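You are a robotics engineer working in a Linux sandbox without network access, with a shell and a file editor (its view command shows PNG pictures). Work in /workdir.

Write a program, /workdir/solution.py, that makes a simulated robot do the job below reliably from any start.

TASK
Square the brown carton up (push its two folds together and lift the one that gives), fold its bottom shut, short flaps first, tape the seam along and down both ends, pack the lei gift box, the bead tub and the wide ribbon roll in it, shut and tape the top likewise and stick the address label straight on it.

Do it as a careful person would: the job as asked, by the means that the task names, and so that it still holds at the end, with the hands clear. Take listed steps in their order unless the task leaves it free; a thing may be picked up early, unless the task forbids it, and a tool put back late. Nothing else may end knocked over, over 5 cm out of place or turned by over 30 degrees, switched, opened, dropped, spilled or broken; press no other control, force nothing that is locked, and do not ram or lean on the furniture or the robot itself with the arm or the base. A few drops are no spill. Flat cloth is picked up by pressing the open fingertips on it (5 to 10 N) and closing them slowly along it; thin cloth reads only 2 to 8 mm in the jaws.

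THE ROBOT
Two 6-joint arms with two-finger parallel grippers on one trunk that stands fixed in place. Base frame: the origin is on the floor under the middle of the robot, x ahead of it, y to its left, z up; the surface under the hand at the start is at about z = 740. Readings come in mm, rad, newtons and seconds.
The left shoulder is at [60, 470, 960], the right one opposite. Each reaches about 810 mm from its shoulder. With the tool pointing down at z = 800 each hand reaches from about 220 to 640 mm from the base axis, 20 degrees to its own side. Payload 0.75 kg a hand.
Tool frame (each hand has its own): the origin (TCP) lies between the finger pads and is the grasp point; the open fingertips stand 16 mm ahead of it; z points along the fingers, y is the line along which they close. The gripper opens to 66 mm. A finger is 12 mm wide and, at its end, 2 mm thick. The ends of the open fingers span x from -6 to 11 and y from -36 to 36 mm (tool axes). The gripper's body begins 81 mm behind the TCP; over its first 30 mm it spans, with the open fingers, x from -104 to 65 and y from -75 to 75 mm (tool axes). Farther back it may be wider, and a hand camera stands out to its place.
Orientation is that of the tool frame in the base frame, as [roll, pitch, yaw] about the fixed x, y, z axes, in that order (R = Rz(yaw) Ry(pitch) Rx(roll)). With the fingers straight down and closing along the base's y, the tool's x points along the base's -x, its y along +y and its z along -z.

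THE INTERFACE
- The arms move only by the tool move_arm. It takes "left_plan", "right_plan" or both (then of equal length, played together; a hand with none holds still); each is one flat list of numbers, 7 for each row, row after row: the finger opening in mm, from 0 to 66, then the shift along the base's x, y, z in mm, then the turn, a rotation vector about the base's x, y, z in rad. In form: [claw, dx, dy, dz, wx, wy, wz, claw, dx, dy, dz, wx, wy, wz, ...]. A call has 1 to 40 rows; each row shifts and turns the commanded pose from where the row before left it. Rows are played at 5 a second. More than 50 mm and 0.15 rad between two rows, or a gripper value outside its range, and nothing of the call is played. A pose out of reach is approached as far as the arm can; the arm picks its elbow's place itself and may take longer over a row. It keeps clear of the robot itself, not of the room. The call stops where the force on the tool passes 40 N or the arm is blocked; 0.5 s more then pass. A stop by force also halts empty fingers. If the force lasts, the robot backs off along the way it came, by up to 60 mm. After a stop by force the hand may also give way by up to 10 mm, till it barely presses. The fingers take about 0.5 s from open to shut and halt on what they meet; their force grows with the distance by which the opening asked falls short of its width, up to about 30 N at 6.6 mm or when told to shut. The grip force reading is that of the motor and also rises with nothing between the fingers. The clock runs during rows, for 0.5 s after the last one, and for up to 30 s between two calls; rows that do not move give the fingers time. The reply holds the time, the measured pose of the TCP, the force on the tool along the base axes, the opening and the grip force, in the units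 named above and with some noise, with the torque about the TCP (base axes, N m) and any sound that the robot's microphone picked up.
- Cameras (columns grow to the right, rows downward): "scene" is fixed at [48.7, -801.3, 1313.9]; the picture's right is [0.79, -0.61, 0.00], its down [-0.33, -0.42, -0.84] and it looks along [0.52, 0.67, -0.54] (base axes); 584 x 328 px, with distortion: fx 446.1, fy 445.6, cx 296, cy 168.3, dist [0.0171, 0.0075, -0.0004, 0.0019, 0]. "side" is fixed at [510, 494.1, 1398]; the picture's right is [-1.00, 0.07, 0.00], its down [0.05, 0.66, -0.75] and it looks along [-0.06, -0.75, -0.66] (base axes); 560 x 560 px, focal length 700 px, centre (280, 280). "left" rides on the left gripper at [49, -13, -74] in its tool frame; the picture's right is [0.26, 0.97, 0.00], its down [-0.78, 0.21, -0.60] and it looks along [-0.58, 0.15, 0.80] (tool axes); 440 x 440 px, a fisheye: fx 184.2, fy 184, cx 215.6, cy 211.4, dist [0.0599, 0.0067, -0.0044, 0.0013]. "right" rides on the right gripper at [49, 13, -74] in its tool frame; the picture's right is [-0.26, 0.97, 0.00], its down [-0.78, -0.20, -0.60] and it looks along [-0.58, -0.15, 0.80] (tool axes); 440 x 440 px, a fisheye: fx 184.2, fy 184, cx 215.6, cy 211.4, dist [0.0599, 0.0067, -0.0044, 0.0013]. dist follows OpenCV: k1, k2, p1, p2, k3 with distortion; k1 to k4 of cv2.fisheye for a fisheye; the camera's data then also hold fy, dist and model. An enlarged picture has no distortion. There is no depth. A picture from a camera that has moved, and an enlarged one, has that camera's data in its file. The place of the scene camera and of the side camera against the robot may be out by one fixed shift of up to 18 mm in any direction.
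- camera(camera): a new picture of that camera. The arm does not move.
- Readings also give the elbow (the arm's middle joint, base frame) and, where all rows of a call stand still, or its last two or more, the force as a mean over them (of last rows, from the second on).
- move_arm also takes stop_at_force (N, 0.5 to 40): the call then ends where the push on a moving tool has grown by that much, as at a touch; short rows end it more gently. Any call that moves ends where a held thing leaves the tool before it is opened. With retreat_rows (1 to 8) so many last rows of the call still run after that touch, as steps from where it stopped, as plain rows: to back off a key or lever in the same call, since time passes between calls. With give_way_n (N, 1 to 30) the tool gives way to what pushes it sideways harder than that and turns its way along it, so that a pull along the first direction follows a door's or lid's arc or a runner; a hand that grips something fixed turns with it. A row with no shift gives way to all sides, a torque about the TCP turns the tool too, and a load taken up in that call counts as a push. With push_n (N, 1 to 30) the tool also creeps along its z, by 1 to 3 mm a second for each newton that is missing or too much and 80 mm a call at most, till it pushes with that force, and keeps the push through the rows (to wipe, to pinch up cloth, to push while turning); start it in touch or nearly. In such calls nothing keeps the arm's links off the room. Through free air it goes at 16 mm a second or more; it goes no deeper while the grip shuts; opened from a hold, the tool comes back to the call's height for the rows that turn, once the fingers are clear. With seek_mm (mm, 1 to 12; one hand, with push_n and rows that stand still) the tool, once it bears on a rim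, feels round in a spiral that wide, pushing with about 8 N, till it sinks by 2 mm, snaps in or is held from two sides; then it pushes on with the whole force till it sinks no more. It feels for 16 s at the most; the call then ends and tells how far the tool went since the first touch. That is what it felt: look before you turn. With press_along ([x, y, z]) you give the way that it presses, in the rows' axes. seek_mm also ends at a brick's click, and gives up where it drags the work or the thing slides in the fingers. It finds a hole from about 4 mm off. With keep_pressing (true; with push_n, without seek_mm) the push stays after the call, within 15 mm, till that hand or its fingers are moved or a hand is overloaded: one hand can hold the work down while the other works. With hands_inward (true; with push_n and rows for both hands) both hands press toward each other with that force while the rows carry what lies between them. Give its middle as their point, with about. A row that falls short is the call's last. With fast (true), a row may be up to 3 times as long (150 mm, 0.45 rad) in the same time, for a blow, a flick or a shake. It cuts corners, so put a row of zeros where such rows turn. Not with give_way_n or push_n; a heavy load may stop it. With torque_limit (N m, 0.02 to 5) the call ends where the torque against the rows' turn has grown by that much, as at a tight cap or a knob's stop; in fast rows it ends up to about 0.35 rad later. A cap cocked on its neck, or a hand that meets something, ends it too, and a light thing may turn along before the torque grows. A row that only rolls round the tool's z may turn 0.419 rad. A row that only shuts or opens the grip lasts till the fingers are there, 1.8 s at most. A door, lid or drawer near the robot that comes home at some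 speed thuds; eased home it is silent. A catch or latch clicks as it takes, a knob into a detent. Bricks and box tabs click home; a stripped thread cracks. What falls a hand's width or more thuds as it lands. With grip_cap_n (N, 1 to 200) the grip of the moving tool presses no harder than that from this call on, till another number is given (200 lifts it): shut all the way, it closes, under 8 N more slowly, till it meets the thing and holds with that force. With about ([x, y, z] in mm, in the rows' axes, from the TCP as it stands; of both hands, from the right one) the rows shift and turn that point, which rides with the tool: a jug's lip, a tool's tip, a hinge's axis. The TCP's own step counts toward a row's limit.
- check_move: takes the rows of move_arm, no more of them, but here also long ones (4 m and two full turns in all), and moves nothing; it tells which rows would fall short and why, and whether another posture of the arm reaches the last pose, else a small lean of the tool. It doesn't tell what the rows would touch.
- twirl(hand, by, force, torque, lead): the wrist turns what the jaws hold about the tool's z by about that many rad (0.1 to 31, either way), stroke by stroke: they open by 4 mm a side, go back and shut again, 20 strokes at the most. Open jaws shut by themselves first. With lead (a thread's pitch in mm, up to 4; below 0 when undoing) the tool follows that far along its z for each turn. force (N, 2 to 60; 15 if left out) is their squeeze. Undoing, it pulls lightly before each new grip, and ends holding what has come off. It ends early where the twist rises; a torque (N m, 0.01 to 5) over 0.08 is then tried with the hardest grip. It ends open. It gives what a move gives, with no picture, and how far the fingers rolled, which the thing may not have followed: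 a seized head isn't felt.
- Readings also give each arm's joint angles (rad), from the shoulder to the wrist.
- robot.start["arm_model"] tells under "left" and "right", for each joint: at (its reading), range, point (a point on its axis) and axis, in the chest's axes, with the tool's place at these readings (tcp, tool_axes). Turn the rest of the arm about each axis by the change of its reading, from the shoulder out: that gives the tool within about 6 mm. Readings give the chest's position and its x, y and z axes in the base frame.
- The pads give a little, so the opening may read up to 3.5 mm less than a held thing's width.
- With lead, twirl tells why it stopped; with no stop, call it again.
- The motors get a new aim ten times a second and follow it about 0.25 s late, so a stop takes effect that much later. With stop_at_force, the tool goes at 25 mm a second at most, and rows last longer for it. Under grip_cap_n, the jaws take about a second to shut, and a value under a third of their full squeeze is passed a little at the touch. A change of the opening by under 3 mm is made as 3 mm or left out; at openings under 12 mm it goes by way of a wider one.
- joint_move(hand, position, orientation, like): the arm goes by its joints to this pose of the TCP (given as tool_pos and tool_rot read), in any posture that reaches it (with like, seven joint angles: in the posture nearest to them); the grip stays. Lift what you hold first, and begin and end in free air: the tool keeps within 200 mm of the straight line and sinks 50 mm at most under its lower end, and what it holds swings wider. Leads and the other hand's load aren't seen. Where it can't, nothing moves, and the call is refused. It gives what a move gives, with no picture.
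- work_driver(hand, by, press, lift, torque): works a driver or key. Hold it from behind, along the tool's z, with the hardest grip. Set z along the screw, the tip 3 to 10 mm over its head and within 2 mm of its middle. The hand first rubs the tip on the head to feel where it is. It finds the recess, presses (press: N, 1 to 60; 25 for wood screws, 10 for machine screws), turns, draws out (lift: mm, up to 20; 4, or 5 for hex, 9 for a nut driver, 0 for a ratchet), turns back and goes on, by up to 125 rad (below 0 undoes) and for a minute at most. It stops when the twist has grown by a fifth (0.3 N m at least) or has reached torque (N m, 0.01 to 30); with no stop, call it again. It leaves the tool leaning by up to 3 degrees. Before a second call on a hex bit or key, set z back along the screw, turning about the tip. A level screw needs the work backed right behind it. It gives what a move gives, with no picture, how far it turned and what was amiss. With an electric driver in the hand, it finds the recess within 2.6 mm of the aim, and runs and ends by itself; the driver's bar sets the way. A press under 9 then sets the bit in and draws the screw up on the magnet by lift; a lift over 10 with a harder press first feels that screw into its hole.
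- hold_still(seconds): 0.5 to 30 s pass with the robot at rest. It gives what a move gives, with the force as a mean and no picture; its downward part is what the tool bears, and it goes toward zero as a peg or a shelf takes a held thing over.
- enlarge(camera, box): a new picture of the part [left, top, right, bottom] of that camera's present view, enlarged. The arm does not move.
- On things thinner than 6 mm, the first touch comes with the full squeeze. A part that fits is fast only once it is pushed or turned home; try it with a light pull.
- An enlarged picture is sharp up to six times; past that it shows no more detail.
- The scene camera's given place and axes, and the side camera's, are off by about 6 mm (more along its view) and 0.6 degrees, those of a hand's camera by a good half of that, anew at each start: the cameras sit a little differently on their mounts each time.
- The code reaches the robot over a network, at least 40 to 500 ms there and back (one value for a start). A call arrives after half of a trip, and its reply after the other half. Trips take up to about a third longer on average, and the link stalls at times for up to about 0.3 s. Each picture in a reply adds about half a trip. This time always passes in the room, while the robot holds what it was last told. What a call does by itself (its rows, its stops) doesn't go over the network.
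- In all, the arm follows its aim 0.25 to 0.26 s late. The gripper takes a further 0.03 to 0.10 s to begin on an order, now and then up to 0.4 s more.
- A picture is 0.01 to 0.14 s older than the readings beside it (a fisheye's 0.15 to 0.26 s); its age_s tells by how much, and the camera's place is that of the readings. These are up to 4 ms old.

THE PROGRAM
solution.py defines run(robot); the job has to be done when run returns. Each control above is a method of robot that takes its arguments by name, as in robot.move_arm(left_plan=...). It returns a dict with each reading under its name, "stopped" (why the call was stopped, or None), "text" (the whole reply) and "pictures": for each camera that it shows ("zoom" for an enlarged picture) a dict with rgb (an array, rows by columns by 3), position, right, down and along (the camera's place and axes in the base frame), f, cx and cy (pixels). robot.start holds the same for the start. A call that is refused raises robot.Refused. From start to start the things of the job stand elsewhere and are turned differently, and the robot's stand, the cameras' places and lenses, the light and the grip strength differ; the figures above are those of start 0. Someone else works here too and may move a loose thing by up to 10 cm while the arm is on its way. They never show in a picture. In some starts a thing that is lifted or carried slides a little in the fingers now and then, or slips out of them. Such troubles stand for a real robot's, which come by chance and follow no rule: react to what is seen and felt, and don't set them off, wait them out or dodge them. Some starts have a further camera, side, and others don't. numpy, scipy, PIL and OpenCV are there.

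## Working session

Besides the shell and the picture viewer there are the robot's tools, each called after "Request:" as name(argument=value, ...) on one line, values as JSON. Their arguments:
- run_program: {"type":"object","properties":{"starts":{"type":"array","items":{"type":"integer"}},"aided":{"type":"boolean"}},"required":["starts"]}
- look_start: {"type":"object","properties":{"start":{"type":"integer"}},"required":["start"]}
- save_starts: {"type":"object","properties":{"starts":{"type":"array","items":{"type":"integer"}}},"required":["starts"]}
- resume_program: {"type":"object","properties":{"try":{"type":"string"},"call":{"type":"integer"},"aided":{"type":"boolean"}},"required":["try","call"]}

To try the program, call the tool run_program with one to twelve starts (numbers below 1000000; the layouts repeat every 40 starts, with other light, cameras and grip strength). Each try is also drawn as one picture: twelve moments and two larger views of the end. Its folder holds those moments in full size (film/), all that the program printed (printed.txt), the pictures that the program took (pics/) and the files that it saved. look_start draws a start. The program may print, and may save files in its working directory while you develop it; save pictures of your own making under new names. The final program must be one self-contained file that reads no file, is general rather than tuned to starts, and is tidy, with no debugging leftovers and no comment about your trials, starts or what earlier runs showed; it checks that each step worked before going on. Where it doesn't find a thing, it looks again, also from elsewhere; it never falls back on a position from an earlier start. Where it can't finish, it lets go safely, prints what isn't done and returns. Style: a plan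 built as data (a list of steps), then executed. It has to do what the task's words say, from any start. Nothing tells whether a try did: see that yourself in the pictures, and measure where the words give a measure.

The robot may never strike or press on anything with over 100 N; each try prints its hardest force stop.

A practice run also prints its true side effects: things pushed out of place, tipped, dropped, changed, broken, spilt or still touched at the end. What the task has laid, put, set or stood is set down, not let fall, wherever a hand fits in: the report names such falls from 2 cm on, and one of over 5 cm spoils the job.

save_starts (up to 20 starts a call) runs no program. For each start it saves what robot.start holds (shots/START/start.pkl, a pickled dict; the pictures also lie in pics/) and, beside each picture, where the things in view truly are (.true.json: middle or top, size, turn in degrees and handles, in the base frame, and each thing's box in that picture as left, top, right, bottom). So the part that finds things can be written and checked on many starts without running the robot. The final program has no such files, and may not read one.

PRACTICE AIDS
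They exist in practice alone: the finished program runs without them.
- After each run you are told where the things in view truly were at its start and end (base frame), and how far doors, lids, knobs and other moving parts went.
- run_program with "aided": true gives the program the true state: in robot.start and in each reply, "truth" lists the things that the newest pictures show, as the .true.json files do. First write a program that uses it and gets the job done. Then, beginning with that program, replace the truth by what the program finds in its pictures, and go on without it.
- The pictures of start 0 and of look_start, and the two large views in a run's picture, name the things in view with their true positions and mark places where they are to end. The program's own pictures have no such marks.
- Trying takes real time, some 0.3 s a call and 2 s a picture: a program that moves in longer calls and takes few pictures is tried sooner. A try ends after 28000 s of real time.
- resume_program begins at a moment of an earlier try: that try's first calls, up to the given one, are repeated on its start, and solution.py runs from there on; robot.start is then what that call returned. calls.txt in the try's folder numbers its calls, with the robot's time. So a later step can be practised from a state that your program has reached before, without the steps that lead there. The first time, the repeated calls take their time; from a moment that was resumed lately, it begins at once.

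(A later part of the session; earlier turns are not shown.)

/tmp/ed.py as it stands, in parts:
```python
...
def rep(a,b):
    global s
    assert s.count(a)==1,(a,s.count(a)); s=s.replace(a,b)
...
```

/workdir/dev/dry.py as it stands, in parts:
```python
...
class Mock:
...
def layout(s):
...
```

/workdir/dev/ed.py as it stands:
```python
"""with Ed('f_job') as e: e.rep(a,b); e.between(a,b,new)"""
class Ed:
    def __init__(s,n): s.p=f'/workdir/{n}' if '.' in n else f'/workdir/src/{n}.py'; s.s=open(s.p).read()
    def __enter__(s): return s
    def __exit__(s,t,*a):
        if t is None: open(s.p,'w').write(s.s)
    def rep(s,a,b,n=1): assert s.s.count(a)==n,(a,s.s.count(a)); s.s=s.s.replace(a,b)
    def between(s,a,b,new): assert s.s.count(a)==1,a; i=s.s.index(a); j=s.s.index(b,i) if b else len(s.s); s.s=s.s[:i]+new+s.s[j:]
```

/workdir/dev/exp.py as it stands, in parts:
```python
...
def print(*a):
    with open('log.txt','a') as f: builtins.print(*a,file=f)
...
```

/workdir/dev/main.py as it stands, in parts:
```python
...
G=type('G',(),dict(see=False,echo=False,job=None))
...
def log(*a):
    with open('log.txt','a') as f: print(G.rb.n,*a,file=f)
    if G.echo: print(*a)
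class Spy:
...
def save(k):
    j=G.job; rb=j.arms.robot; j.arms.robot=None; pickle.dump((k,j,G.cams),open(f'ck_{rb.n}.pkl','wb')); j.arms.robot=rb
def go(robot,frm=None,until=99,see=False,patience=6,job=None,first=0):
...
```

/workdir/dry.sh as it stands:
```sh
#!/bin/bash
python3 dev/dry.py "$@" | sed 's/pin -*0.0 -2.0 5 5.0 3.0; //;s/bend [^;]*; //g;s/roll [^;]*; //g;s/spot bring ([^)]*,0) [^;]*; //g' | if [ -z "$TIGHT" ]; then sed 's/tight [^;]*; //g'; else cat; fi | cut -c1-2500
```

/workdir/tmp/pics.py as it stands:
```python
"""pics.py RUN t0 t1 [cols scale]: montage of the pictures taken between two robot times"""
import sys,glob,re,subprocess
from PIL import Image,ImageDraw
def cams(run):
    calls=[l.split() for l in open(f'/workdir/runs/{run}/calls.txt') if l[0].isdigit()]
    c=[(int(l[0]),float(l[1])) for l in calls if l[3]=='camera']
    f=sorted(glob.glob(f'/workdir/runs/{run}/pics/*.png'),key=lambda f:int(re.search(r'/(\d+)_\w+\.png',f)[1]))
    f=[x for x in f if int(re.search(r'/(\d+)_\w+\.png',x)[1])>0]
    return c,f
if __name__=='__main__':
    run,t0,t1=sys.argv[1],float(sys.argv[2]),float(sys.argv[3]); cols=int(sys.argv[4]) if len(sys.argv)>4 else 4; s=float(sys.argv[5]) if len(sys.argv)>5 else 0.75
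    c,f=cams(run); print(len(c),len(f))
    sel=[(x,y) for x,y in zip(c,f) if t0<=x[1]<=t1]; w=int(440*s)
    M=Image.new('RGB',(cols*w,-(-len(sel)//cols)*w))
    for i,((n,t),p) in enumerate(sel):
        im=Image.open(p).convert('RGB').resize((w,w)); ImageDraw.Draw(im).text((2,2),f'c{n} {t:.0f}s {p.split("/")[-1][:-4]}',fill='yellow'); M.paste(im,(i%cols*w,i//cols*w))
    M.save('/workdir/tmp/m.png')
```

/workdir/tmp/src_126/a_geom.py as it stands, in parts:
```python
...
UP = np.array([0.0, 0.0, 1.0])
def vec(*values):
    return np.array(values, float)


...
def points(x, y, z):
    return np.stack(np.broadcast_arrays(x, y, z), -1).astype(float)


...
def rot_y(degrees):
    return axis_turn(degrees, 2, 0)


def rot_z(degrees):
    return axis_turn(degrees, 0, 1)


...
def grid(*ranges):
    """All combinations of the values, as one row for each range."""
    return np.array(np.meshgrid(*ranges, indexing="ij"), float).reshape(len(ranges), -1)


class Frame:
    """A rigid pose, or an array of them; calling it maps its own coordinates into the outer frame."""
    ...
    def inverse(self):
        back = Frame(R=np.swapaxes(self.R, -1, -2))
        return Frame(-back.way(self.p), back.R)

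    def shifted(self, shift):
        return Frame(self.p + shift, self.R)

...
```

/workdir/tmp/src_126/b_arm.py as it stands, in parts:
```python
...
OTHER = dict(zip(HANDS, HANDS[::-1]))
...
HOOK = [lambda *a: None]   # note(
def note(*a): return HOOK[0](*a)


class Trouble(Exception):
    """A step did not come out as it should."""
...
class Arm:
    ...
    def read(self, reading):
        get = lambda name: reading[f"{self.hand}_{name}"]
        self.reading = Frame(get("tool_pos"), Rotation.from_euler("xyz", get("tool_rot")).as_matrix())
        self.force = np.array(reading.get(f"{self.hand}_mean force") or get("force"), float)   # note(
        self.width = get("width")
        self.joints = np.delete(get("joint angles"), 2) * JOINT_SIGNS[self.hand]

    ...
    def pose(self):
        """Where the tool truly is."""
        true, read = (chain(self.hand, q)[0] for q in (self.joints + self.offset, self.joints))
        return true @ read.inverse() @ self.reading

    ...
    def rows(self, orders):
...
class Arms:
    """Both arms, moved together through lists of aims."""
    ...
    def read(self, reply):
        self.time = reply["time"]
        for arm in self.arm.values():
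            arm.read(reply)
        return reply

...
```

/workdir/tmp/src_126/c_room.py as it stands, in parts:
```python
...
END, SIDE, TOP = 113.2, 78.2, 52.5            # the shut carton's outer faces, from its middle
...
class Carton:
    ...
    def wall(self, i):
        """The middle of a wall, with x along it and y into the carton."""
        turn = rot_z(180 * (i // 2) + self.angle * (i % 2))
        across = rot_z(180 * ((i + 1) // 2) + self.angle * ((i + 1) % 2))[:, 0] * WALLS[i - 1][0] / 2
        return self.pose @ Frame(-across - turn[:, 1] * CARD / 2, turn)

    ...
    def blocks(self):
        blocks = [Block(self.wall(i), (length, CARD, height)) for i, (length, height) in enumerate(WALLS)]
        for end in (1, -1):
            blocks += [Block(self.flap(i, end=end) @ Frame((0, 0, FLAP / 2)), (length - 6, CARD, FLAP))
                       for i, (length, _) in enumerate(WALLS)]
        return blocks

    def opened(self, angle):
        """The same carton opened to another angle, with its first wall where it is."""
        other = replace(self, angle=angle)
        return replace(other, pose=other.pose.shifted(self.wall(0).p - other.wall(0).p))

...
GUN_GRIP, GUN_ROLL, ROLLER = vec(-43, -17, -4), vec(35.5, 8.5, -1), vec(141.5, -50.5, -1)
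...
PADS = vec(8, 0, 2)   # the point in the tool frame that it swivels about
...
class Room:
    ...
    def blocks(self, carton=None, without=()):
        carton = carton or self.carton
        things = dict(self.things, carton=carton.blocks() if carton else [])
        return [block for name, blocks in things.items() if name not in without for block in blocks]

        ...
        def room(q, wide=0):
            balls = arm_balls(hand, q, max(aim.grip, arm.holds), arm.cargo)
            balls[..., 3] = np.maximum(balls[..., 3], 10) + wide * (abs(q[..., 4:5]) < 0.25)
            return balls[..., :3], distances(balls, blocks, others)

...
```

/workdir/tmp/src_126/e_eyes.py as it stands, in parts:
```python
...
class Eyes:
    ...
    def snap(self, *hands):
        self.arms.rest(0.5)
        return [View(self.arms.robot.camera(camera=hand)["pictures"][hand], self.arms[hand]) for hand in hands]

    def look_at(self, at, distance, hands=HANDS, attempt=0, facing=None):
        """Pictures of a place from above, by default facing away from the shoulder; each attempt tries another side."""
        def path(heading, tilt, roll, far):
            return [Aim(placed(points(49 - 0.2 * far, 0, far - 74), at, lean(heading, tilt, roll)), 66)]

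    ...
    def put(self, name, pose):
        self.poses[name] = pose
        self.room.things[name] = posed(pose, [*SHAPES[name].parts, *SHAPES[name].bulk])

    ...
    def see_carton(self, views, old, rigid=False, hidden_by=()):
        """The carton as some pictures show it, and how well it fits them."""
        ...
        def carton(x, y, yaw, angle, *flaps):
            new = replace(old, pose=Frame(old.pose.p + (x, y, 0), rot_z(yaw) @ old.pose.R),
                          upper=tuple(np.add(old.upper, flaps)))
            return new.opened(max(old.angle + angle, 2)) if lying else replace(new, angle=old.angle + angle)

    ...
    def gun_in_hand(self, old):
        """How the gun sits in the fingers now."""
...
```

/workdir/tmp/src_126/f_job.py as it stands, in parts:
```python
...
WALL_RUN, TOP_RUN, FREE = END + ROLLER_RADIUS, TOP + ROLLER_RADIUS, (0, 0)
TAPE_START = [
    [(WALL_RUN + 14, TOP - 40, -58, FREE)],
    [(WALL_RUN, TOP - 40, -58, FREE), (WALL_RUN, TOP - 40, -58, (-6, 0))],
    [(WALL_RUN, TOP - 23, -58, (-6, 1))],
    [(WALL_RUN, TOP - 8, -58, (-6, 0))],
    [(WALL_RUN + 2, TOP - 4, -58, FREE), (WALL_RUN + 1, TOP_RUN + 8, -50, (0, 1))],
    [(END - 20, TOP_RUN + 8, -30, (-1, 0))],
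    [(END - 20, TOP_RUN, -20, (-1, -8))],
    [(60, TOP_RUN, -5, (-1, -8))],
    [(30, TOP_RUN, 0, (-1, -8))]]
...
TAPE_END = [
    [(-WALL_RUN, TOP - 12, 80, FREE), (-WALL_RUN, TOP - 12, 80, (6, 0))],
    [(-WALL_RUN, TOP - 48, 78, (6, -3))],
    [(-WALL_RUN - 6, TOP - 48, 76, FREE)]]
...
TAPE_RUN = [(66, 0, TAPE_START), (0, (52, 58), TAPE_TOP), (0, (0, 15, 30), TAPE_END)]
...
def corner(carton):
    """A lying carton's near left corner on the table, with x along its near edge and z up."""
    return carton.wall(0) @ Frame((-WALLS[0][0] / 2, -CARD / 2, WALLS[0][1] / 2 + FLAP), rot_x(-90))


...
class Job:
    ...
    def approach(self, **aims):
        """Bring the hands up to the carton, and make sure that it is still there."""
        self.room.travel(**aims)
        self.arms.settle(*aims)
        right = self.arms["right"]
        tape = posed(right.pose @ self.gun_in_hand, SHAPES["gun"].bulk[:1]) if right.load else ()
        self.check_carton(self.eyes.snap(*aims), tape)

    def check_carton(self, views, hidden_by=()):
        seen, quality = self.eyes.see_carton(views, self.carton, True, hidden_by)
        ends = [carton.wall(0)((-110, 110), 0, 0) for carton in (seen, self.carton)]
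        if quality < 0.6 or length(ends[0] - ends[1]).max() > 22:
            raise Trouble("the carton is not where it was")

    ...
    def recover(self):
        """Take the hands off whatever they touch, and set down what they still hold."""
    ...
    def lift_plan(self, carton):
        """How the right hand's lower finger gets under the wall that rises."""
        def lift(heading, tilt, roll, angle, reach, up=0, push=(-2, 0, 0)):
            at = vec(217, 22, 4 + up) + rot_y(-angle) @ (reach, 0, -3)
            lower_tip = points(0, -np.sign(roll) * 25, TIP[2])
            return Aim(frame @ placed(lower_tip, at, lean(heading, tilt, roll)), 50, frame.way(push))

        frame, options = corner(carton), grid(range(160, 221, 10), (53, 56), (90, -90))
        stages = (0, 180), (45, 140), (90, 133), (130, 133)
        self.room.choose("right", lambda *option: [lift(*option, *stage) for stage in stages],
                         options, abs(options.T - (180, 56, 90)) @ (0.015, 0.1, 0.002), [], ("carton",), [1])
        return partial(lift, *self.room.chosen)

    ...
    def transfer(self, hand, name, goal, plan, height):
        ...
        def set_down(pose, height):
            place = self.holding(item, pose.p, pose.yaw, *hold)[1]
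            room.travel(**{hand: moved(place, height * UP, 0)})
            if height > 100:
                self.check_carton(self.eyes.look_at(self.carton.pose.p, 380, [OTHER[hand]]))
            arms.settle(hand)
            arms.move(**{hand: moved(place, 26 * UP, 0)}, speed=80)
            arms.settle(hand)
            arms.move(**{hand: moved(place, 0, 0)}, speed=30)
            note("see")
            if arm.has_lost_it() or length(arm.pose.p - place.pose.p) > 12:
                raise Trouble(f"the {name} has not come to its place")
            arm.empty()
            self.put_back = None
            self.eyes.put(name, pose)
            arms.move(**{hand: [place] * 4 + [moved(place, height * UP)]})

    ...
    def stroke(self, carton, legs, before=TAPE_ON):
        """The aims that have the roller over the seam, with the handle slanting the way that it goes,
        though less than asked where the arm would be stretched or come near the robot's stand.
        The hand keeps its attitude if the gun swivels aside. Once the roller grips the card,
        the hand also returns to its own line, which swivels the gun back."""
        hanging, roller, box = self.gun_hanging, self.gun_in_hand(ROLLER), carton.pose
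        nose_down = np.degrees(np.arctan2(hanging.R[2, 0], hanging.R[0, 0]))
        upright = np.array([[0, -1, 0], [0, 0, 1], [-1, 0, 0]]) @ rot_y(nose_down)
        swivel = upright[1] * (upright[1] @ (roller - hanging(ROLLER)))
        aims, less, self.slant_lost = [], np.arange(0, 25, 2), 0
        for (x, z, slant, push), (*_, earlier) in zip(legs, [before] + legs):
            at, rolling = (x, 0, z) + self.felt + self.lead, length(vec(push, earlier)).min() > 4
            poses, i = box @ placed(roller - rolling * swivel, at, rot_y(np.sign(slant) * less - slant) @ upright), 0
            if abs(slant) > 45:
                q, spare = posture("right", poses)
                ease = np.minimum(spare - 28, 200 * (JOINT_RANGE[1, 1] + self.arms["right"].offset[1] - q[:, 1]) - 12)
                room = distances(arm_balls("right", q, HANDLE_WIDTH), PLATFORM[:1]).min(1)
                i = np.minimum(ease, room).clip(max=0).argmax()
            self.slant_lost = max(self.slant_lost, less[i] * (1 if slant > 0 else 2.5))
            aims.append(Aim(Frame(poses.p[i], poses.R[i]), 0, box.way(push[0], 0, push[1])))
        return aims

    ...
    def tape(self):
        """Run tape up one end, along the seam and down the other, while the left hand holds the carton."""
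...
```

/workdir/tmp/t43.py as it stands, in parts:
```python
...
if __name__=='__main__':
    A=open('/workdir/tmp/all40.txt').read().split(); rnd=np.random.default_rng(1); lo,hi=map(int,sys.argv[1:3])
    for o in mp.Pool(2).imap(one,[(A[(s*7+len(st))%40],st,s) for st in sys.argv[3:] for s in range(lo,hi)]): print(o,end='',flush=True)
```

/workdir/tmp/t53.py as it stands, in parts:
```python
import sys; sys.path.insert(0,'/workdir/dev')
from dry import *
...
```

```bash
cd /workdir; cat dev/main.py; cat > tmp/t54.py <<'EOF'
import sys; sys.path.insert(0,'/workdir/dev')
from dry import *
os.chdir('/tmp'); name=[l.strip() for l in open('/workdir/tmp/all40.txt').read().split() if l.strip().endswith('start10')][0]
j,r=layout(name); G.job=j; G.rb=Spy(Mock(r)); j.arms.robot=G.rb; G.spot=True
j.eyes.put('gun',Frame((420,-680,769)))
print(j.carton.pose.p,j.carton.pose.yaw,corner(j.carton).p)
def at(x,y,yaw,angle):
    c=j.carton; c=replace(c,pose=Frame(c.pose.p,rot_z(yaw-c.pose.yaw)@c.pose.R)); w=c.wall(0).p
    c=replace(c,pose=c.pose.shifted((x-w[0],y-w[1],0))); return c.opened(angle)
for x,y,yaw in [(435,-264,-113),(435,-264,-110),(435,-255,-113),(445,-264,-113)]:
    c=at(x,y,yaw,23); j.room.carton=c; print((x,y,yaw),c.pose.p.round(),c.pose.yaw)
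    for p in (j.lift_plan,j.inside_plan):
        j.room.strain=0
        try: p(c); ok='ok'
        except Trouble: ok='NO'
        print('  ',p.__name__,ok,j.room.margins.round(1),j.room.chosen)
EOF
timeout 200 python3 tmp/t54.py
```

```text
"""runs the real plan with logging and checkpoints"""
import os
os.environ.setdefault('OPENBLAS_NUM_THREADS','1')
import sys,pickle,builtins,warnings,time,copy,traceback; sys.path.insert(0,'/workdir/src'); warnings.simplefilter('ignore')
from g_plan import *
import g_plan,b_arm
from PIL import Image
np.set_printoptions(precision=1,suppress=True,linewidth=200); cv2.setNumThreads(1)
G=type('G',(),dict(see=False,echo=False,job=None))
def I(v): return '('+','.join('%.0f'%(round(x)+0.) for x in np.ravel(v))+')'
def log(*a):
    with open('log.txt','a') as f: print(G.rb.n,*a,file=f)
    if G.echo: print(*a)
class Spy:
    def __init__(s,robot,n=0): s.rb=robot; s.start=robot.start; s.n=n; s.Refused=robot.Refused; s.T={}; s.r=robot.start; s.fresh=True
    def __getattr__(s,name):
        if name.startswith('__'): raise AttributeError(name)
        def f(**k):
            s.n+=1; r=getattr(s.rb,name)(**k)
            if 'truth' in r and r.get('pictures'):
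                if s.fresh: s.T={}
                s.T.update({t['name']:t for t in r['truth']}); s.fresh=False
            if 'left_tool_pos' in r and not r.get('pictures'):
                s.r=r; s.fresh=True
                with open('track.pkl','ab') as fh: pickle.dump((s.n,name,{k:v for k,v in r.items() if k not in('truth','text')},{h:(a.aim.pose,a.aim.push,a.aim.grip,a.offset,a.command,a.contact) for h,a in G.job.arms.arm.items()}),fh)
            if re.search('thud|crack',str(r.get('heard'))): log('SOUND',r['heard'])
            if r.get('stopped'): log('STOP',r['stopped'][:110])
            return r
        return f
NAMES={'gift box':'lei gift box','bead tub':'bead tub','ribbon roll':'wide ribbon roll','label':'address label','gun':'red tape gun'}
def flaps(T): return ' '.join(e[0].upper()+I([T.get(f'brown carton {w} {e} flap',{}).get('now',999) for w in ws]).replace('999','?') for e,ws in(('bottom',('front','right','back','left')),('top',('back','right','front','left'))))
def cerr(c,T):
    f=T.get('brown carton'); w=[T.get(f'brown carton {n} wall') for n in('left','right')]
    return ('err'+I([*min((c.wall(i).p-f['centre'] for i in(0,2)),key=length),wrap(c.pose.yaw-f['yaw'],180)]) if f else '')+' a'+I([x['now'] for x in w if x][:1])+' '+flaps(T)
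def proj(c,P):
    Q=np.asarray(P,float)-c['position']; return vec(c['cx'],c['cy'])+c['f']*vec(Q@c['right'],Q@c['down'])/(Q@c['along'])
def zoom(cam,P,half):
    c=G.cams[cam]; u,v=proj(c,P); h=c['f']*half/length(P-c['position']); W,H={'scene':(584,328),'side':(560,560)}[cam]; w=h*W/H; u=np.clip(u,w,W-w); v=np.clip(v,h,H-h)
    r=G.rb.enlarge(camera=cam,box=[max(0,int(u-w)),max(0,int(v-h)),min(W,int(u+w)),min(H,int(v+h))]); Image.fromarray(r['pictures']['zoom']['rgb']).save(f'p{G.rb.n:04d}.png')
def hook(kind,*a):
    T=G.rb.T; j=G.job
    if kind=='fit':
        views,model,q=a; out=[]
        for v,m in list(zip(views,silhouettes(views,*model)))[-3:]:
            im=v.rgb.copy(); im[cv2.dilate(m,np.ones((3,3)))>m]=(0,255,0); out.append(im)
        Image.fromarray(np.hstack(out)).save(f'f{G.rb.n:04d}.jpg',quality=88)
        pickle.dump(dict(views=[{k:x for k,x in v.__dict__.items() if k!='rgb'} for v in views],T=T,carton=j.carton,poses=j.eyes.poses),open(f'f{G.rb.n:04d}.pkl','wb'))
    elif kind=='locate':
        t=T.get(NAMES.get(a[0])); (a[1].R[2,2]>.5 or a[2]>.6) and log(' ',a[0],I(a[1].p[:2]),I(a[1].yaw)+I(10*a[1].R[2])*int(a[1].R[2,2]<.5),'q%.2f'%a[2],t and 'err'+I([*(a[1].p-t['centre']),wrap(a[1].yaw-t['yaw'],90)*(len(SHAPES[a[0]].yaws)>1),t['tilt']]))
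    elif kind=='carton':
        c,q=a; e=cerr(c,T)
        log(' ',sys._getframe(3).f_code.co_name[:4],I([*c.pose.p[:2],c.pose.yaw]),'a%.0f'%c.angle,I(c.upper),'q%.2f'%q,e)
    elif kind=='gun':
        t=T.get('red tape gun'); P=j.arms['right'].pose@a[0]; log('   held',I(a[0](ROLLER)),'q%.2f'%a[1],t and 'err'+I(P.p-t['centre'])+I(P(-94.5,-17,0)-t['handles'][0]))
    elif kind=='see':
        if G.see:
            zoom('side' if 'side' in G.cams else 'scene',j.carton.pose.p+30*UP,230 if 'side' in G.cams else 190); log('   see',cerr(j.carton,G.rb.T))
    elif kind=='trouble':
        log('TROUBLE',a[0],[f'{f.name}:{f.lineno}' for f in traceback.extract_tb(a[0].__traceback__)[1:]],getattr(j.room,'margins','') if 'room' in str(a[0]) else ''); G.troubles+=1
        if G.cams and j.carton: zoom('side' if 'side' in G.cams else 'scene',j.carton.pose.p+30*UP,260)
        if G.troubles>G.patience: raise KeyboardInterrupt
    else: log('  ',kind,*[I(x) if isinstance(x,np.ndarray) else round(x,1) if isinstance(x,float) else x for x in a])
b_arm.HOOK[0]=hook; g_plan.print=lambda *a:0
_init=View.__init__
def init(s,*a): _init(s,*a); s.n=G.rb.n if G.job else 0
View.__init__=init
_choose,_spot=Room.choose,Room.best_spot
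def choose(s,hand,*a,**k):
    o=_choose(s,hand,*a,**k)
    if not G.spot and s.margins.min()<2: log('   tight',sys._getframe(1).f_code.co_name,hand,I(s.chosen),o[0].flip,I(s.margins))
    return o
def spot(s,plan,*a):
    G.spot=True; t=time.process_time(); why={}
    def p(*x):
        try: plan(*x)
        except Trouble as e:
            f=[f for f in traceback.extract_tb(e.__traceback__) if 'f_job' in f.filename][-1]; why.setdefault(f'{f.name}:{f.lineno}'+(str(e)[4:6]+str(s.margins.argmin()) if 'arm' in str(e) else ''),[]).append((-round(s.strain),I(x))); raise
    try:
        try: o=_spot(s,p,*a)
        except Trouble: log({k:(len(v),max(v)) for k,v in why.items()}); raise
        s.strain=0; plan(*o); log('   spot',sys._getframe(1).f_code.co_name,I(o),'s%.1f %.0fs'%(s.strain,time.process_time()-t)); return o
    finally: G.spot=False
_way=Room.way
def way(s,hand,aim,others):
    for w,a in(('from',s.arms[hand].aim),('to',aim)):
        b=s.balls(hand,replace(a,grip=aim.grip)); b[:,3]=np.minimum(b[:,3],10); D={n:distances(b,k)+b[:,3] for n,k in dict(s.things,carton=s.carton.blocks() if s.carton else []).items() if k and n not in('table','robot','unseen')}
        D={n:(round(d.min()),int(d.argmin())) for n,d in D.items() if d.min()<17}
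        if D: log('   near',w,hand,[f.name for f in traceback.extract_stack() if 'f_job' in f.filename][-2:],D)
    try: return _way(s,hand,aim,others)
    except Trouble:
        for a in(s.arms[hand].aim,aim):
            b=s.balls(hand,replace(a,grip=aim.grip)); D={n:distances(b,k) for n,k in dict(s.things,carton=s.carton.blocks() if s.carton else []).items() if k}; D['arm']=distances(b,PLATFORM[1:],others)
            log('   noway',hand,I(a.pose.p),I(np.degrees(posture(hand,a.pose,a.flip)[0])),{n:(round(d.min()),int(d.argmin())) for n,d in D.items() if d.min()<15})
        raise
Room.way=way
Room.choose,Room.best_spot,G.spot=choose,spot,False
def save(k):
    j=G.job; rb=j.arms.robot; j.arms.robot=None; pickle.dump((k,j,G.cams),open(f'ck_{rb.n}.pkl','wb')); j.arms.robot=rb
def go(robot,frm=None,until=99,see=False,patience=6,job=None,first=0):
    G.see,G.patience,G.troubles=see,patience,0
    if frm:
        k,job,G.cams=pickle.load(open(f'/workdir/runs/{frm[0]}/ck_{frm[1]}.pkl','rb')); G.rb=job.arms.robot=Spy(robot,frm[1]); job.__dict__.setdefault('gun_place',job.eyes.poses['gun']); first=first or k
    else:
        G.rb=Spy(robot); job=job or Job(G.rb); job.arms.robot=G.rb
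        G.cams={c:{k:v for k,v in p.items() if k!='rgb'} for c,p in robot.start.get('pictures',{}).items() if c in('side','scene')}
    G.job=job
    try:
        for k in range(first,min(until,len(PLAN))):
            log('==',k,PLAN[k][0],'t%.0f'%G.rb.r['time'],time.strftime('%H:%M'))
            if not attempt(job,*PLAN[k]): log('GAVE UP'); return
            save(k+1)
        log('END t%.0f'%G.rb.r['time'],time.strftime('%H:%M'))
    except KeyboardInterrupt: log('ABORT')
    except Exception: log('CRASH',[f"{f.name}:{f.lineno}" for f in traceback.extract_tb(sys.exc_info()[2])],repr(sys.exc_info()[1]))
def ctx(robot,frm):
    G.see,G.patience,G.troubles=True,0,0
    G.k,job,G.cams=pickle.load(open(f'/workdir/runs/{frm[0]}/ck_{frm[1]}.pkl','rb')); G.rb=job.arms.robot=Spy(robot,frm[1]); job.__dict__.setdefault('gun_place',job.eyes.poses['gun']); G.job=job
    return job
def guarded(f):
    def g(robot):
        try: f(robot)
        except BaseException: log('CRASH',[f"{f.name}:{f.lineno}" for f in traceback.extract_tb(sys.exc_info()[2])],repr(sys.exc_info()[1]))
    return g
[ 382.1 -202.1  745.8] -62.97028143284828 [185.4 -94.8 740. ]
(435, -264, -113) [ 408. -328.  773.] -113.0
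   lift_plan NO [271.8  48.9  28.9  -9.9] [220.  56.  90.]
   inside_plan ok [32.8  9.  -3.1 -2.8] [65. 70. 52. 20.]
(435, -264, -110) [ 411. -329.  773.] -110.0
   lift_plan ok [265.2  51.5  27.9   5.9] [220.  56.  90.]
   inside_plan ok [38.7  1.9 -1.7 -2.1] [65. 60. 52. 20.]
(435, -255, -113) [ 408. -319.  773.] -113.0
   lift_plan NO [269.8  48.   29.2  -9.9] [220.  56.  90.]
   inside_plan ok [41.3  7.9 -1.1 -2.8] [65. 70. 52. 20.]
(445, -264, -113) [ 418. -328.  773.] -113.0
   lift_plan ok [262.   49.8  28.6   0.1] [220.  56.  90.]
   inside_plan ok [29.8  8.7 -3.8 -2.8] [65. 70. 52. 20.]
```

```bash
cd /workdir; cat > tmp/e11.py <<'EOF'
from ed import *
with Ed('f_job') as e:
    e.rep("def lift(heading, tilt, roll, angle, reach, up=0, push=(-2, 0, 0)):","def lift(across, heading, tilt, roll, angle, reach, up=0, push=(-2, 0, 0)):")
    e.rep("at = vec(217, 22, 4 + up) + rot_y(-angle)","at = points(217, across, 4 + up) + rot_y(-angle)")
    e.rep("""        frame, options = corner(carton), grid(range(160, 221, 10), (53, 56), (90, -90))
        stages = (0, 180), (45, 140), (90, 133), (130, 133)
""","""        options = grid(22 if carton.angle < 9 else (22, 34, 46), range(160, 221, 10), (53, 56), (90, -90))
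        frame, stages = corner(carton), ((0, 180), (45, 140), (90, 133), (130, 133))
""")
    e.rep("abs(options.T - (180, 56, 90)) @ (0.015, 0.1, 0.002), [], (\"carton\",), [1])","abs(options.T - (22, 180, 56, 90)) @ (0.1, 0.015, 0.1, 0.002), [], (\"carton\",), [1])")
EOF
PYTHONPATH=dev python3 tmp/e11.py; sed -i 's/(445,-264,-113)\]/(445,-264,-113),(430,-264,-117),(425,-270,-113)]/' tmp/t54.py; timeout 200 python3 tmp/t54.py; grep -n "def lift_plan" -A14 src/f_job.py
```

```text
[ 382.1 -202.1  745.8] -62.97028143284828 [185.4 -94.8 740. ]
(435, -264, -113) [ 408. -328.  773.] -113.0
   lift_plan ok [261.9  50.3  28.4   1.2] [ 34. 220.  56.  90.]
   inside_plan ok [32.8  9.  -3.1 -2.8] [65. 70. 52. 20.]
(435, -264, -110) [ 411. -329.  773.] -110.0
   lift_plan ok [265.2  51.5  27.9   5.9] [ 22. 220.  56.  90.]
   inside_plan ok [38.7  1.9 -1.7 -2.1] [65. 60. 52. 20.]
(435, -255, -113) [ 408. -319.  773.] -113.0
   lift_plan ok [260.1  49.5  28.7   1.2] [ 34. 220.  56.  90.]
   inside_plan ok [41.3  7.9 -1.1 -2.8] [65. 70. 52. 20.]
(445, -264, -113) [ 418. -328.  773.] -113.0
   lift_plan ok [262.   49.8  28.6   0.1] [ 22. 220.  56.  90.]
   inside_plan ok [29.8  8.7 -3.8 -2.8] [65. 70. 52. 20.]
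(430, -264, -117) [ 399. -326.  773.] -117.0
   lift_plan NO [407.1   7.4  -6.9  99. ] [ 22. 160.  56.  90.]
   inside_plan ok [32.7  5.7 -3.1 -2.2] [80. 70. 52. 20.]
(425, -270, -113) [ 398. -334.  773.] -113.0
   lift_plan ok [262.7  51.2  28.    2.2] [ 46. 220.  56.  90.]
   inside_plan ok [42.2 -1.  -0.9 -2.1] [65. 60. 52. 20.]
381:    def lift_plan(self, carton):
382-        """How the right hand's lower finger gets under the wall that rises."""
383-        def lift(across, heading, tilt, roll, angle, reach, up=0, push=(-2, 0, 0)):
384-            at = points(217, across, 4 + up) + rot_y(-angle) @ (reach, 0, -3)
385-            lower_tip = points(0, -np.sign(roll) * 25, TIP[2])
386-            return Aim(frame @ placed(lower_tip, at, lean(heading, tilt, roll)), 50, frame.way(push))
387-
388-        options = grid(22 if carton.angle < 9 else (22, 34, 46), range(160, 221, 10), (53, 56), (90, -90))
389-        frame, stages = corner(carton), ((0, 180), (45, 140), (90, 133), (130, 133))
390-        self.room.choose("right", lambda *option: [lift(*option, *stage) for stage in stages],
391-                         options, abs(options.T - (22, 180, 56, 90)) @ (0.1, 0.015, 0.1, 0.002), [], ("carton",), [1])
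392-        return partial(lift, *self.room.chosen)
393-
394-    def squaring_plan(self, carton):
395-        self.keep_free(carton.opened(130), 0, 99)
```

```bash
cd /workdir; sed -i 's/@ (0.1, 0.015, 0.1, 0.002), \[\], ("carton",), \[1\])/@ (0.25, 0.015, 0.1, 0.002), [], ("carton",), [1])/' src/f_job.py; python3 tmp/pics.py 126_start102 1125 1215 5 0.6; cp tmp/m.png tmp/m1.png; python3 tmp/pics.py 126_start95 1165 1260 5 0.6; python3 - <<'EOF'
from PIL import Image
a,b=Image.open('/workdir/tmp/m1.png'),Image.open('/workdir/tmp/m.png'); M=Image.new('RGB',(a.width,a.height+b.height+10),'white'); M.paste(a,(0,0)); M.paste(b,(0,a.height+10)); M.save('/workdir/tmp/m.png')
EOF
```

```text
201 201
353 353
```

View /workdir/tmp/m.png

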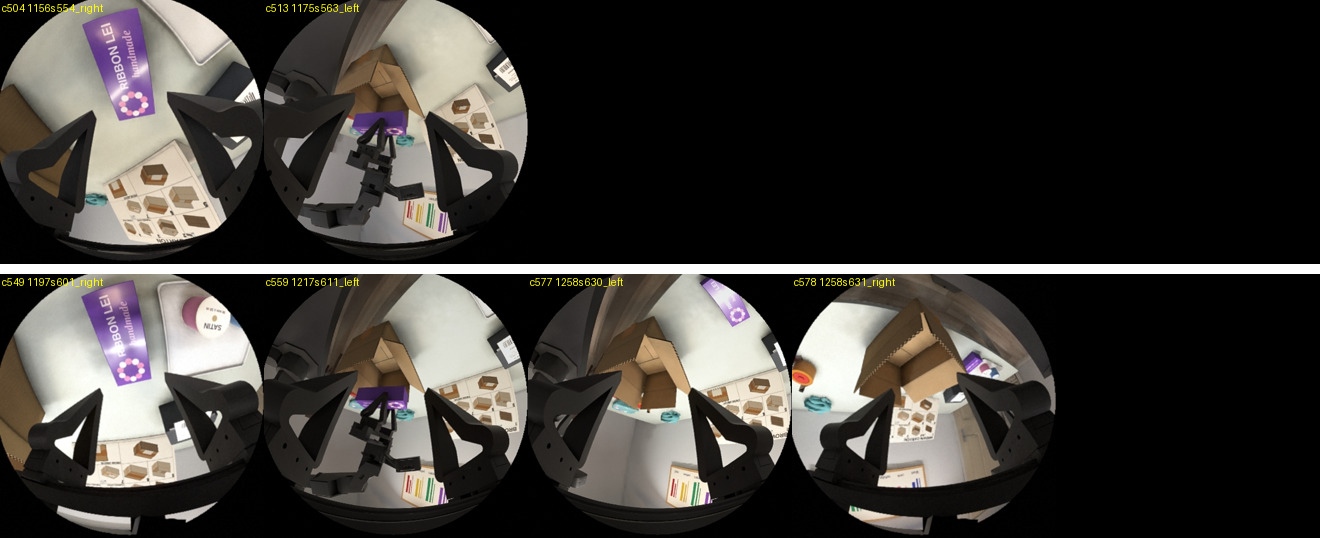

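```bash
cd /workdir; grep -n "def see_carton" -A62 src/e_eyes.py; sed -n 378,392p src/e_eyes.py
```

```text
332:    def see_carton(self, views, old, rigid=False, hidden_by=()):
333-        """The carton as some pictures show it, and how well it fits them."""
334-        lying = not stands(old.pose)
335-
336-        def carton(x, y, yaw, angle, *flaps):
337-            new = replace(old, pose=Frame(old.pose.p + (x, y, 0), rot_z(yaw) @ old.pose.R),
338-                          upper=tuple(np.add(old.upper, flaps)))
339-            return new.opened(max(old.angle + angle, 2)) if lying else replace(new, angle=old.angle + angle)
340-
341-        limp, loose = SHUT not in (old.upper, old.lower), old.upper != SHUT and not lying
342-        values, quality = self.fit(views, "brown", lambda *v: [carton(*v).blocks() + list(hidden_by)],
343-                                   [2, 2, 1, limp and not rigid] + [2 * (loose and not rigid)] * 4, [60] * 4 + [20] * 4)
344-        note("carton", carton(*values), quality)
345-        seen = carton(*values)
346-        return replace(seen, upper=SHUT) if min(seen.upper) > 76 else seen, quality
347-
348-    def place_carton(self, views):
349-        """Enter the carton as it is seen. It is also tried with its flaps as they were at the last look,
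350-        and, where it is not as it was left, turned on the brownest place."""
351-        old, best = self.room.carton, partial(max, key=lambda fit: fit[1])
352-        fits = [self.see_carton(views, old)]
353-        if self.seen_flaps != SHUT and np.abs(np.subtract(old.upper, self.seen_flaps)).max() > 20:
354-            carton, quality = self.see_carton(views, replace(fits[0][0], upper=self.seen_flaps))
355-            fits.append((carton, quality - 0.01))
356-        for lost in (old, *self.maybe) if self.maybe or max(quality for _, quality in fits) < 0.93 else ():
357-            brown = cv2.blur(self.mapped(views, "brown", lost.pose.p[2] - TABLE_Z), (50, 50))
358-            at = (*TABLE_MAP.reshape(-1, 3)[brown.argmax(), :2], lost.pose.p[2])
359-            turned = [replace(lost, pose=Frame(at, rot_z(turn) @ lost.pose.R)) for turn in (-55, 0, 55)]
360-            fits.append(self.see_carton(views, best(self.see_carton(views, guess, True) for guess in turned)[0]))
361-        carton, quality = best(fits)
362-        if quality > SHAPES["carton"].good:
363-            self.room.carton, self.seen_flaps, self.maybe = carton, carton.upper, ()
364-            self.seen_from = [self.arms[hand].aim for hand in HANDS]
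365-        return quality > SHAPES["carton"].good
366-
367-    def find_carton(self):
368-        """Look at the carton, unless the hands have not moved since the last look."""
369-        views = []
370-        for attempt in range(3):
371-            if all(aim is self.arms[hand].aim for aim, hand in zip(self.seen_from, HANDS)):
372-                return
373-            views += self.look_at(self.room.carton.pose.p, 340, attempt=attempt)
374-            if self.place_carton(views[-4:]):
375-                return
376-        raise Trouble("the carton does not look as it should")
377-
378-    def sees_tape(self):
379-        """Whether the seam, and both ends below it, are everywhere redder than the card on either side, or gleam."""
380-        def standing_out(view, places, image=None):
381-            image = self.tint(view)[0].real if image is None else image
382-            seen = view.sample(cv2.blur(np.float32(image), (3, 3)), places)
383-            return seen[..., :4].mean(-1) - np.median(seen[..., 4:], -1)
384-
385-        box = self.room.carton.pose
386-        left, = self.look_at(box(-50, 0, 0), 320, ["left"])
387-        right, = self.look_at(box(200, 0, 0), 220, ["right"], 0, box.yaw + 150)
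388-        if self.place_carton([left, right]) and self.room.carton.upper != SHUT:
389-            return False
390-        box, down, across = self.room.carton.pose, vec(12, 26, 40)[:, None], vec(-15, -9, 9, 15, -46, -38, 38, 46)
391-        seam = box(np.linspace(-102, 102, 14)[:, None], across, TOP)
392-        gleam = standing_out(left, seam, np.log(left.rgb.sum(-1) + 1) / 5)
393-        taped = np.r_[np.max([standing_out(left, seam), standing_out(right, seam), gleam], 0),
394-                      standing_out(left, box(-END, across, TOP - down)),
    def sees_tape(self):
        """Whether the seam, and both ends below it, are everywhere redder than the card on either side, or gleam."""
        def standing_out(view, places, image=None):
            image = self.tint(view)[0].real if image is None else image
            seen = view.sample(cv2.blur(np.float32(image), (3, 3)), places)
            return seen[..., :4].mean(-1) - np.median(seen[..., 4:], -1)

        box = self.room.carton.pose
        left, = self.look_at(box(-50, 0, 0), 320, ["left"])
        right, = self.look_at(box(200, 0, 0), 220, ["right"], 0, box.yaw + 150)
        if self.place_carton([left, right]) and self.room.carton.upper != SHUT:
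            return False
        box, down, across = self.room.carton.pose, vec(12, 26, 40)[:, None], vec(-15, -9, 9, 15, -46, -38, 38, 46)
        seam = box(np.linspace(-102, 102, 14)[:, None], across, TOP)
        gleam = standing_out(left, seam, np.log(left.rgb.sum(-1) + 1) / 5)
```

```bash
cd /workdir; cat > tmp/e12.py <<'EOF'
from ed import *
with Ed('e_eyes') as e:
    e.rep('''    def see_carton(self, views, old, rigid=False, hidden_by=()):
        """The carton as some pictures show it, and how well it fits them."""''','''    def see_carton(self, views, old, rigid=False, alike=(), hidden_by=()):
        """The carton as some pictures show it, and how well it fits; other things may have its colour, or hide it."""''')
    e.rep("lambda *v: [carton(*v).blocks() + list(hidden_by)],","lambda *v: (carton(*v).blocks() + list(alike), hidden_by),")
with Ed('f_job') as e:
    e.rep("self.check_carton(self.eyes.snap(*aims), tape)","self.check_carton(self.eyes.snap(*aims), alike=tape)")
    e.rep("""    def check_carton(self, views, hidden_by=()):
        seen, quality = self.eyes.see_carton(views, self.carton, True, hidden_by)""","""    def check_carton(self, views, **others):
        seen, quality = self.eyes.see_carton(views, self.carton, True, **others)""")
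    e.rep("""                self.check_carton(self.eyes.look_at(self.carton.pose.p, 380, [OTHER[hand]]))
""","""                self.check_carton(self.eyes.look_at(self.carton.pose.p, 380, [OTHER[hand]]),
                                  hidden_by=[replace(item, pose=pose.shifted(height * UP))])
""")
    e.rep("""    [(WALL_RUN, TOP - 23, -58, (-6, 1))],
    [(WALL_RUN, TOP - 8, -58, (-6, 0))],
    [(WALL_RUN + 2, TOP - 4, -58, FREE), (WALL_RUN + 1, TOP_RUN + 8, -50, (0, 1))],
    [(END - 20, TOP_RUN + 8, -30, (-1, 0))],
    [(END - 20, TOP_RUN, -20, (-1, -8))],
""","""    [(WALL_RUN, TOP - 23, -64, (-6, 1))],
    [(WALL_RUN, TOP - 8, -71, (-6, 0))],
    [(WALL_RUN + 2, TOP - 4, -68, FREE), (WALL_RUN + 1, TOP_RUN + 8, -50, (0, 1))],
    [(END - 20, TOP_RUN + 8, -16, (-1, 0))],
    [(END - 20, TOP_RUN, -10, (-1, -8))],
""")
    e.rep("self.slant_lost = max(self.slant_lost, less[i] * (1 if slant > 0 else 2.5))","self.slant_lost = max(self.slant_lost, less[i] if slant > 0 else 2.5 * (less[i] + min(slant + 58, 0)))")
EOF
PYTHONPATH=dev python3 tmp/e12.py; cat > tmp/exp2.py <<'EOF'
import sys; sys.path.insert(0,'/workdir/dev')
import main, f_job, b_arm, copy, os, re
from main import *
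NEW=copy.deepcopy(TAPE_START); END0=copy.deepcopy(TAPE_END); GRIP0=f_job.GUN_GRIP.copy()
def variant(v):
    S,E=copy.deepcopy(NEW),copy.deepcopy(END0); G.slow=v=='B'; f_job.GUN_GRIP=GRIP0+(0,0,4*(v=='D'))
    sl=lambda leg,s:(leg[0],leg[1],s,leg[3])
    pu=lambda leg,p:(*leg[:3],p)
    if v=='E':
        S[2][0]=sl(S[2][0],-58); S[3][0]=sl(S[3][0],-58); S[4][0]=sl(S[4][0],-58); S[5][0]=sl(S[5][0],-30); S[6][0]=sl(S[6][0],-20)
    if v=='C':
        S[2][0]=pu(S[2][0],(-4.6,1)); S[3][0]=pu(S[3][0],(-4.6,0)); E[0][1]=pu(E[0][1],(4.6,0)); E[1][0]=pu(E[1][0],(5,-3))
    TAPE_START[:]=S; TAPE_END[:]=E
_move=Arms.move
def move(s,speed=150,turn=35,**k):
    f=sys._getframe(1)
    if G.slow and f.f_code.co_name=='roll' and abs(f.f_locals['x'])>END and f.f_locals['pressed'].any(): speed=10
    return _move(s,speed,turn,**k)
Arms.move=move; G.slow=False
def hook(kind,*a):
    j=G.job
    if kind=='roll':
        d=j.gun_hanging.inverse()(j.gun_in_hand(ROLLER))-ROLLER; r=G.rb.r
        G.rows.append(dict(at=tuple(np.round(a[0])),miss=a[1],d=d,F=r['right_finger_force'],T=r['right_torque'],f=r['right_force'],pads=j.gun_hanging.inverse()(PADS),
            slant=np.degrees(np.arccos(-(j.arms['right'].pose@j.gun_hanging).R[2,0])),w=r['right_width']))
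    main.hook(kind,*a)
b_arm.HOOK[0]=hook
def run(robot):
    main.go(robot,see=False,until=7,patience=5); j=G.job
    if not os.path.exists('log.txt') or 'END' not in open('log.txt').read()[-40:]: return
    k=int(abs(robot.start['left_tool_pos'][0])*10)%4; order=list('CBDA'[k:]+'CBDA'[:k])+['E']; out=[]
    real=j.eyes.sees_tape
    for n,v in enumerate(order):
        variant(v); G.rows=[]; res='ok'; log('== variant',v); calls=[0]
        def sees():
            calls[0]+=1
            if not G.rows: return False
            return real() if n==0 or not G.ok else True
        if n==0: G.ok=False
        j.eyes.sees_tape=sees
        try:
            j.tape(); G.ok=True
        except (Trouble,robot.Refused) as e:
            res=str(e)[:40]; log('TROUBLE',e)
            try: j.recover()
            except Exception as e2: log('RECOVER',e2)
        except Exception: res='CRASH '+traceback.format_exc()[-200:]; log(res)
        out.append((v,res,G.rows)); pickle.dump(out,open('exp.pkl','wb'))
EOF
cat > /tmp/chk.py <<'EOF'
import sys; sys.path.insert(0,'/workdir/tmp'); import exp2
for v in 'ABCDE': exp2.variant(v); print(v,[l[0][2:] for l in exp2.TAPE_RUN[0][2][2:7]],exp2.f_job.GUN_GRIP)
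EOF
python3 /tmp/chk.py; (UNTIL=13 timeout 400 ./dry.sh 124_start53 10) 2>&1 | cut -c1-900
```

```text
A [(-64, (-6, 1)), (-71, (-6, 0)), (-68, (0, 0)), (-16, (-1, 0)), (-10, (-1, -8))] [-43. -17.  -4.]
B [(-64, (-6, 1)), (-71, (-6, 0)), (-68, (0, 0)), (-16, (-1, 0)), (-10, (-1, -8))] [-43. -17.  -4.]
C [(-64, (-4.6, 1)), (-71, (-4.6, 0)), (-68, (0, 0)), (-16, (-1, 0)), (-10, (-1, -8))] [-43. -17.  -4.]
D [(-64, (-6, 1)), (-71, (-6, 0)), (-68, (0, 0)), (-16, (-1, 0)), (-10, (-1, -8))] [-43. -17.   0.]
E [(-58, (-6, 1)), (-58, (-6, 0)), (-58, (0, 0)), (-30, (-1, 0)), (-20, (-1, -8))] [-43. -17.  -4.]
#### 124_start53
[1] width 0; [2] spot bring (435,-260,-68,1) s0.0 1s; spot bring (405,-310,-110,1) s17.6 61s; inside (65,12,7); [3] spot bring (420,-225,-90,1) s3.3 1s; spot carry (370,-140,-62) s1.4 7s; [4] lag 0.0 0.0; lag 0.0 0.0; [5] spot bring (380,-160,-47,1) s1.7 19s; [6] lag 0.0; [7] width 0; cam (322,-85,169) (103,30,0,220); [8] spot bring (360,-150,-70,1) s0.5 3s; spot carry (380,-225,-80) s2.0 4s; spot carry (380,-225,-80) s1.8 1s; [9] spot bring (390,-230,-38,1) s1.4 6s; [10] spot bring (410,-290,-53,1) s3.8 5s; [11] [12] END t851 02:22; 
#### 10
[1] width 0; [2] spot bring (405,-230,-110,1) s11.3 33s; inside (65,12,7); [3] spot bring (400,-175,-90,1) s1.8 3s; spot carry (360,-150,-59) s1.2 10s; [4] lag 0.0 0.0; lag 0.0 0.0; [5] spot bring (340,-170,-44,1) s2.6 54s; [6] lag 0.0; [7] width 0; cam (322,-85,169) (106,30,0,220); [8] spot bring (360,-175,-70,1) s0.5 5s; spot carry (380,-175,-70) s1.5 2s; spot carry (380,-175,-70) s1.3 1s; [9] spot bring (360,-170,-44,1) s1.9 6s; [10] spot bring (360,-190,-47,1) s3.0 4s; [11] [12] END t1120 02:22; 
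```

```bash
cd /workdir; cat > solution.py <<'EOF'
import sys; sys.path.insert(0,'/workdir/tmp')
import exp2
def run(robot): exp2.run(robot)
EOF
```

```text
(no output)
```

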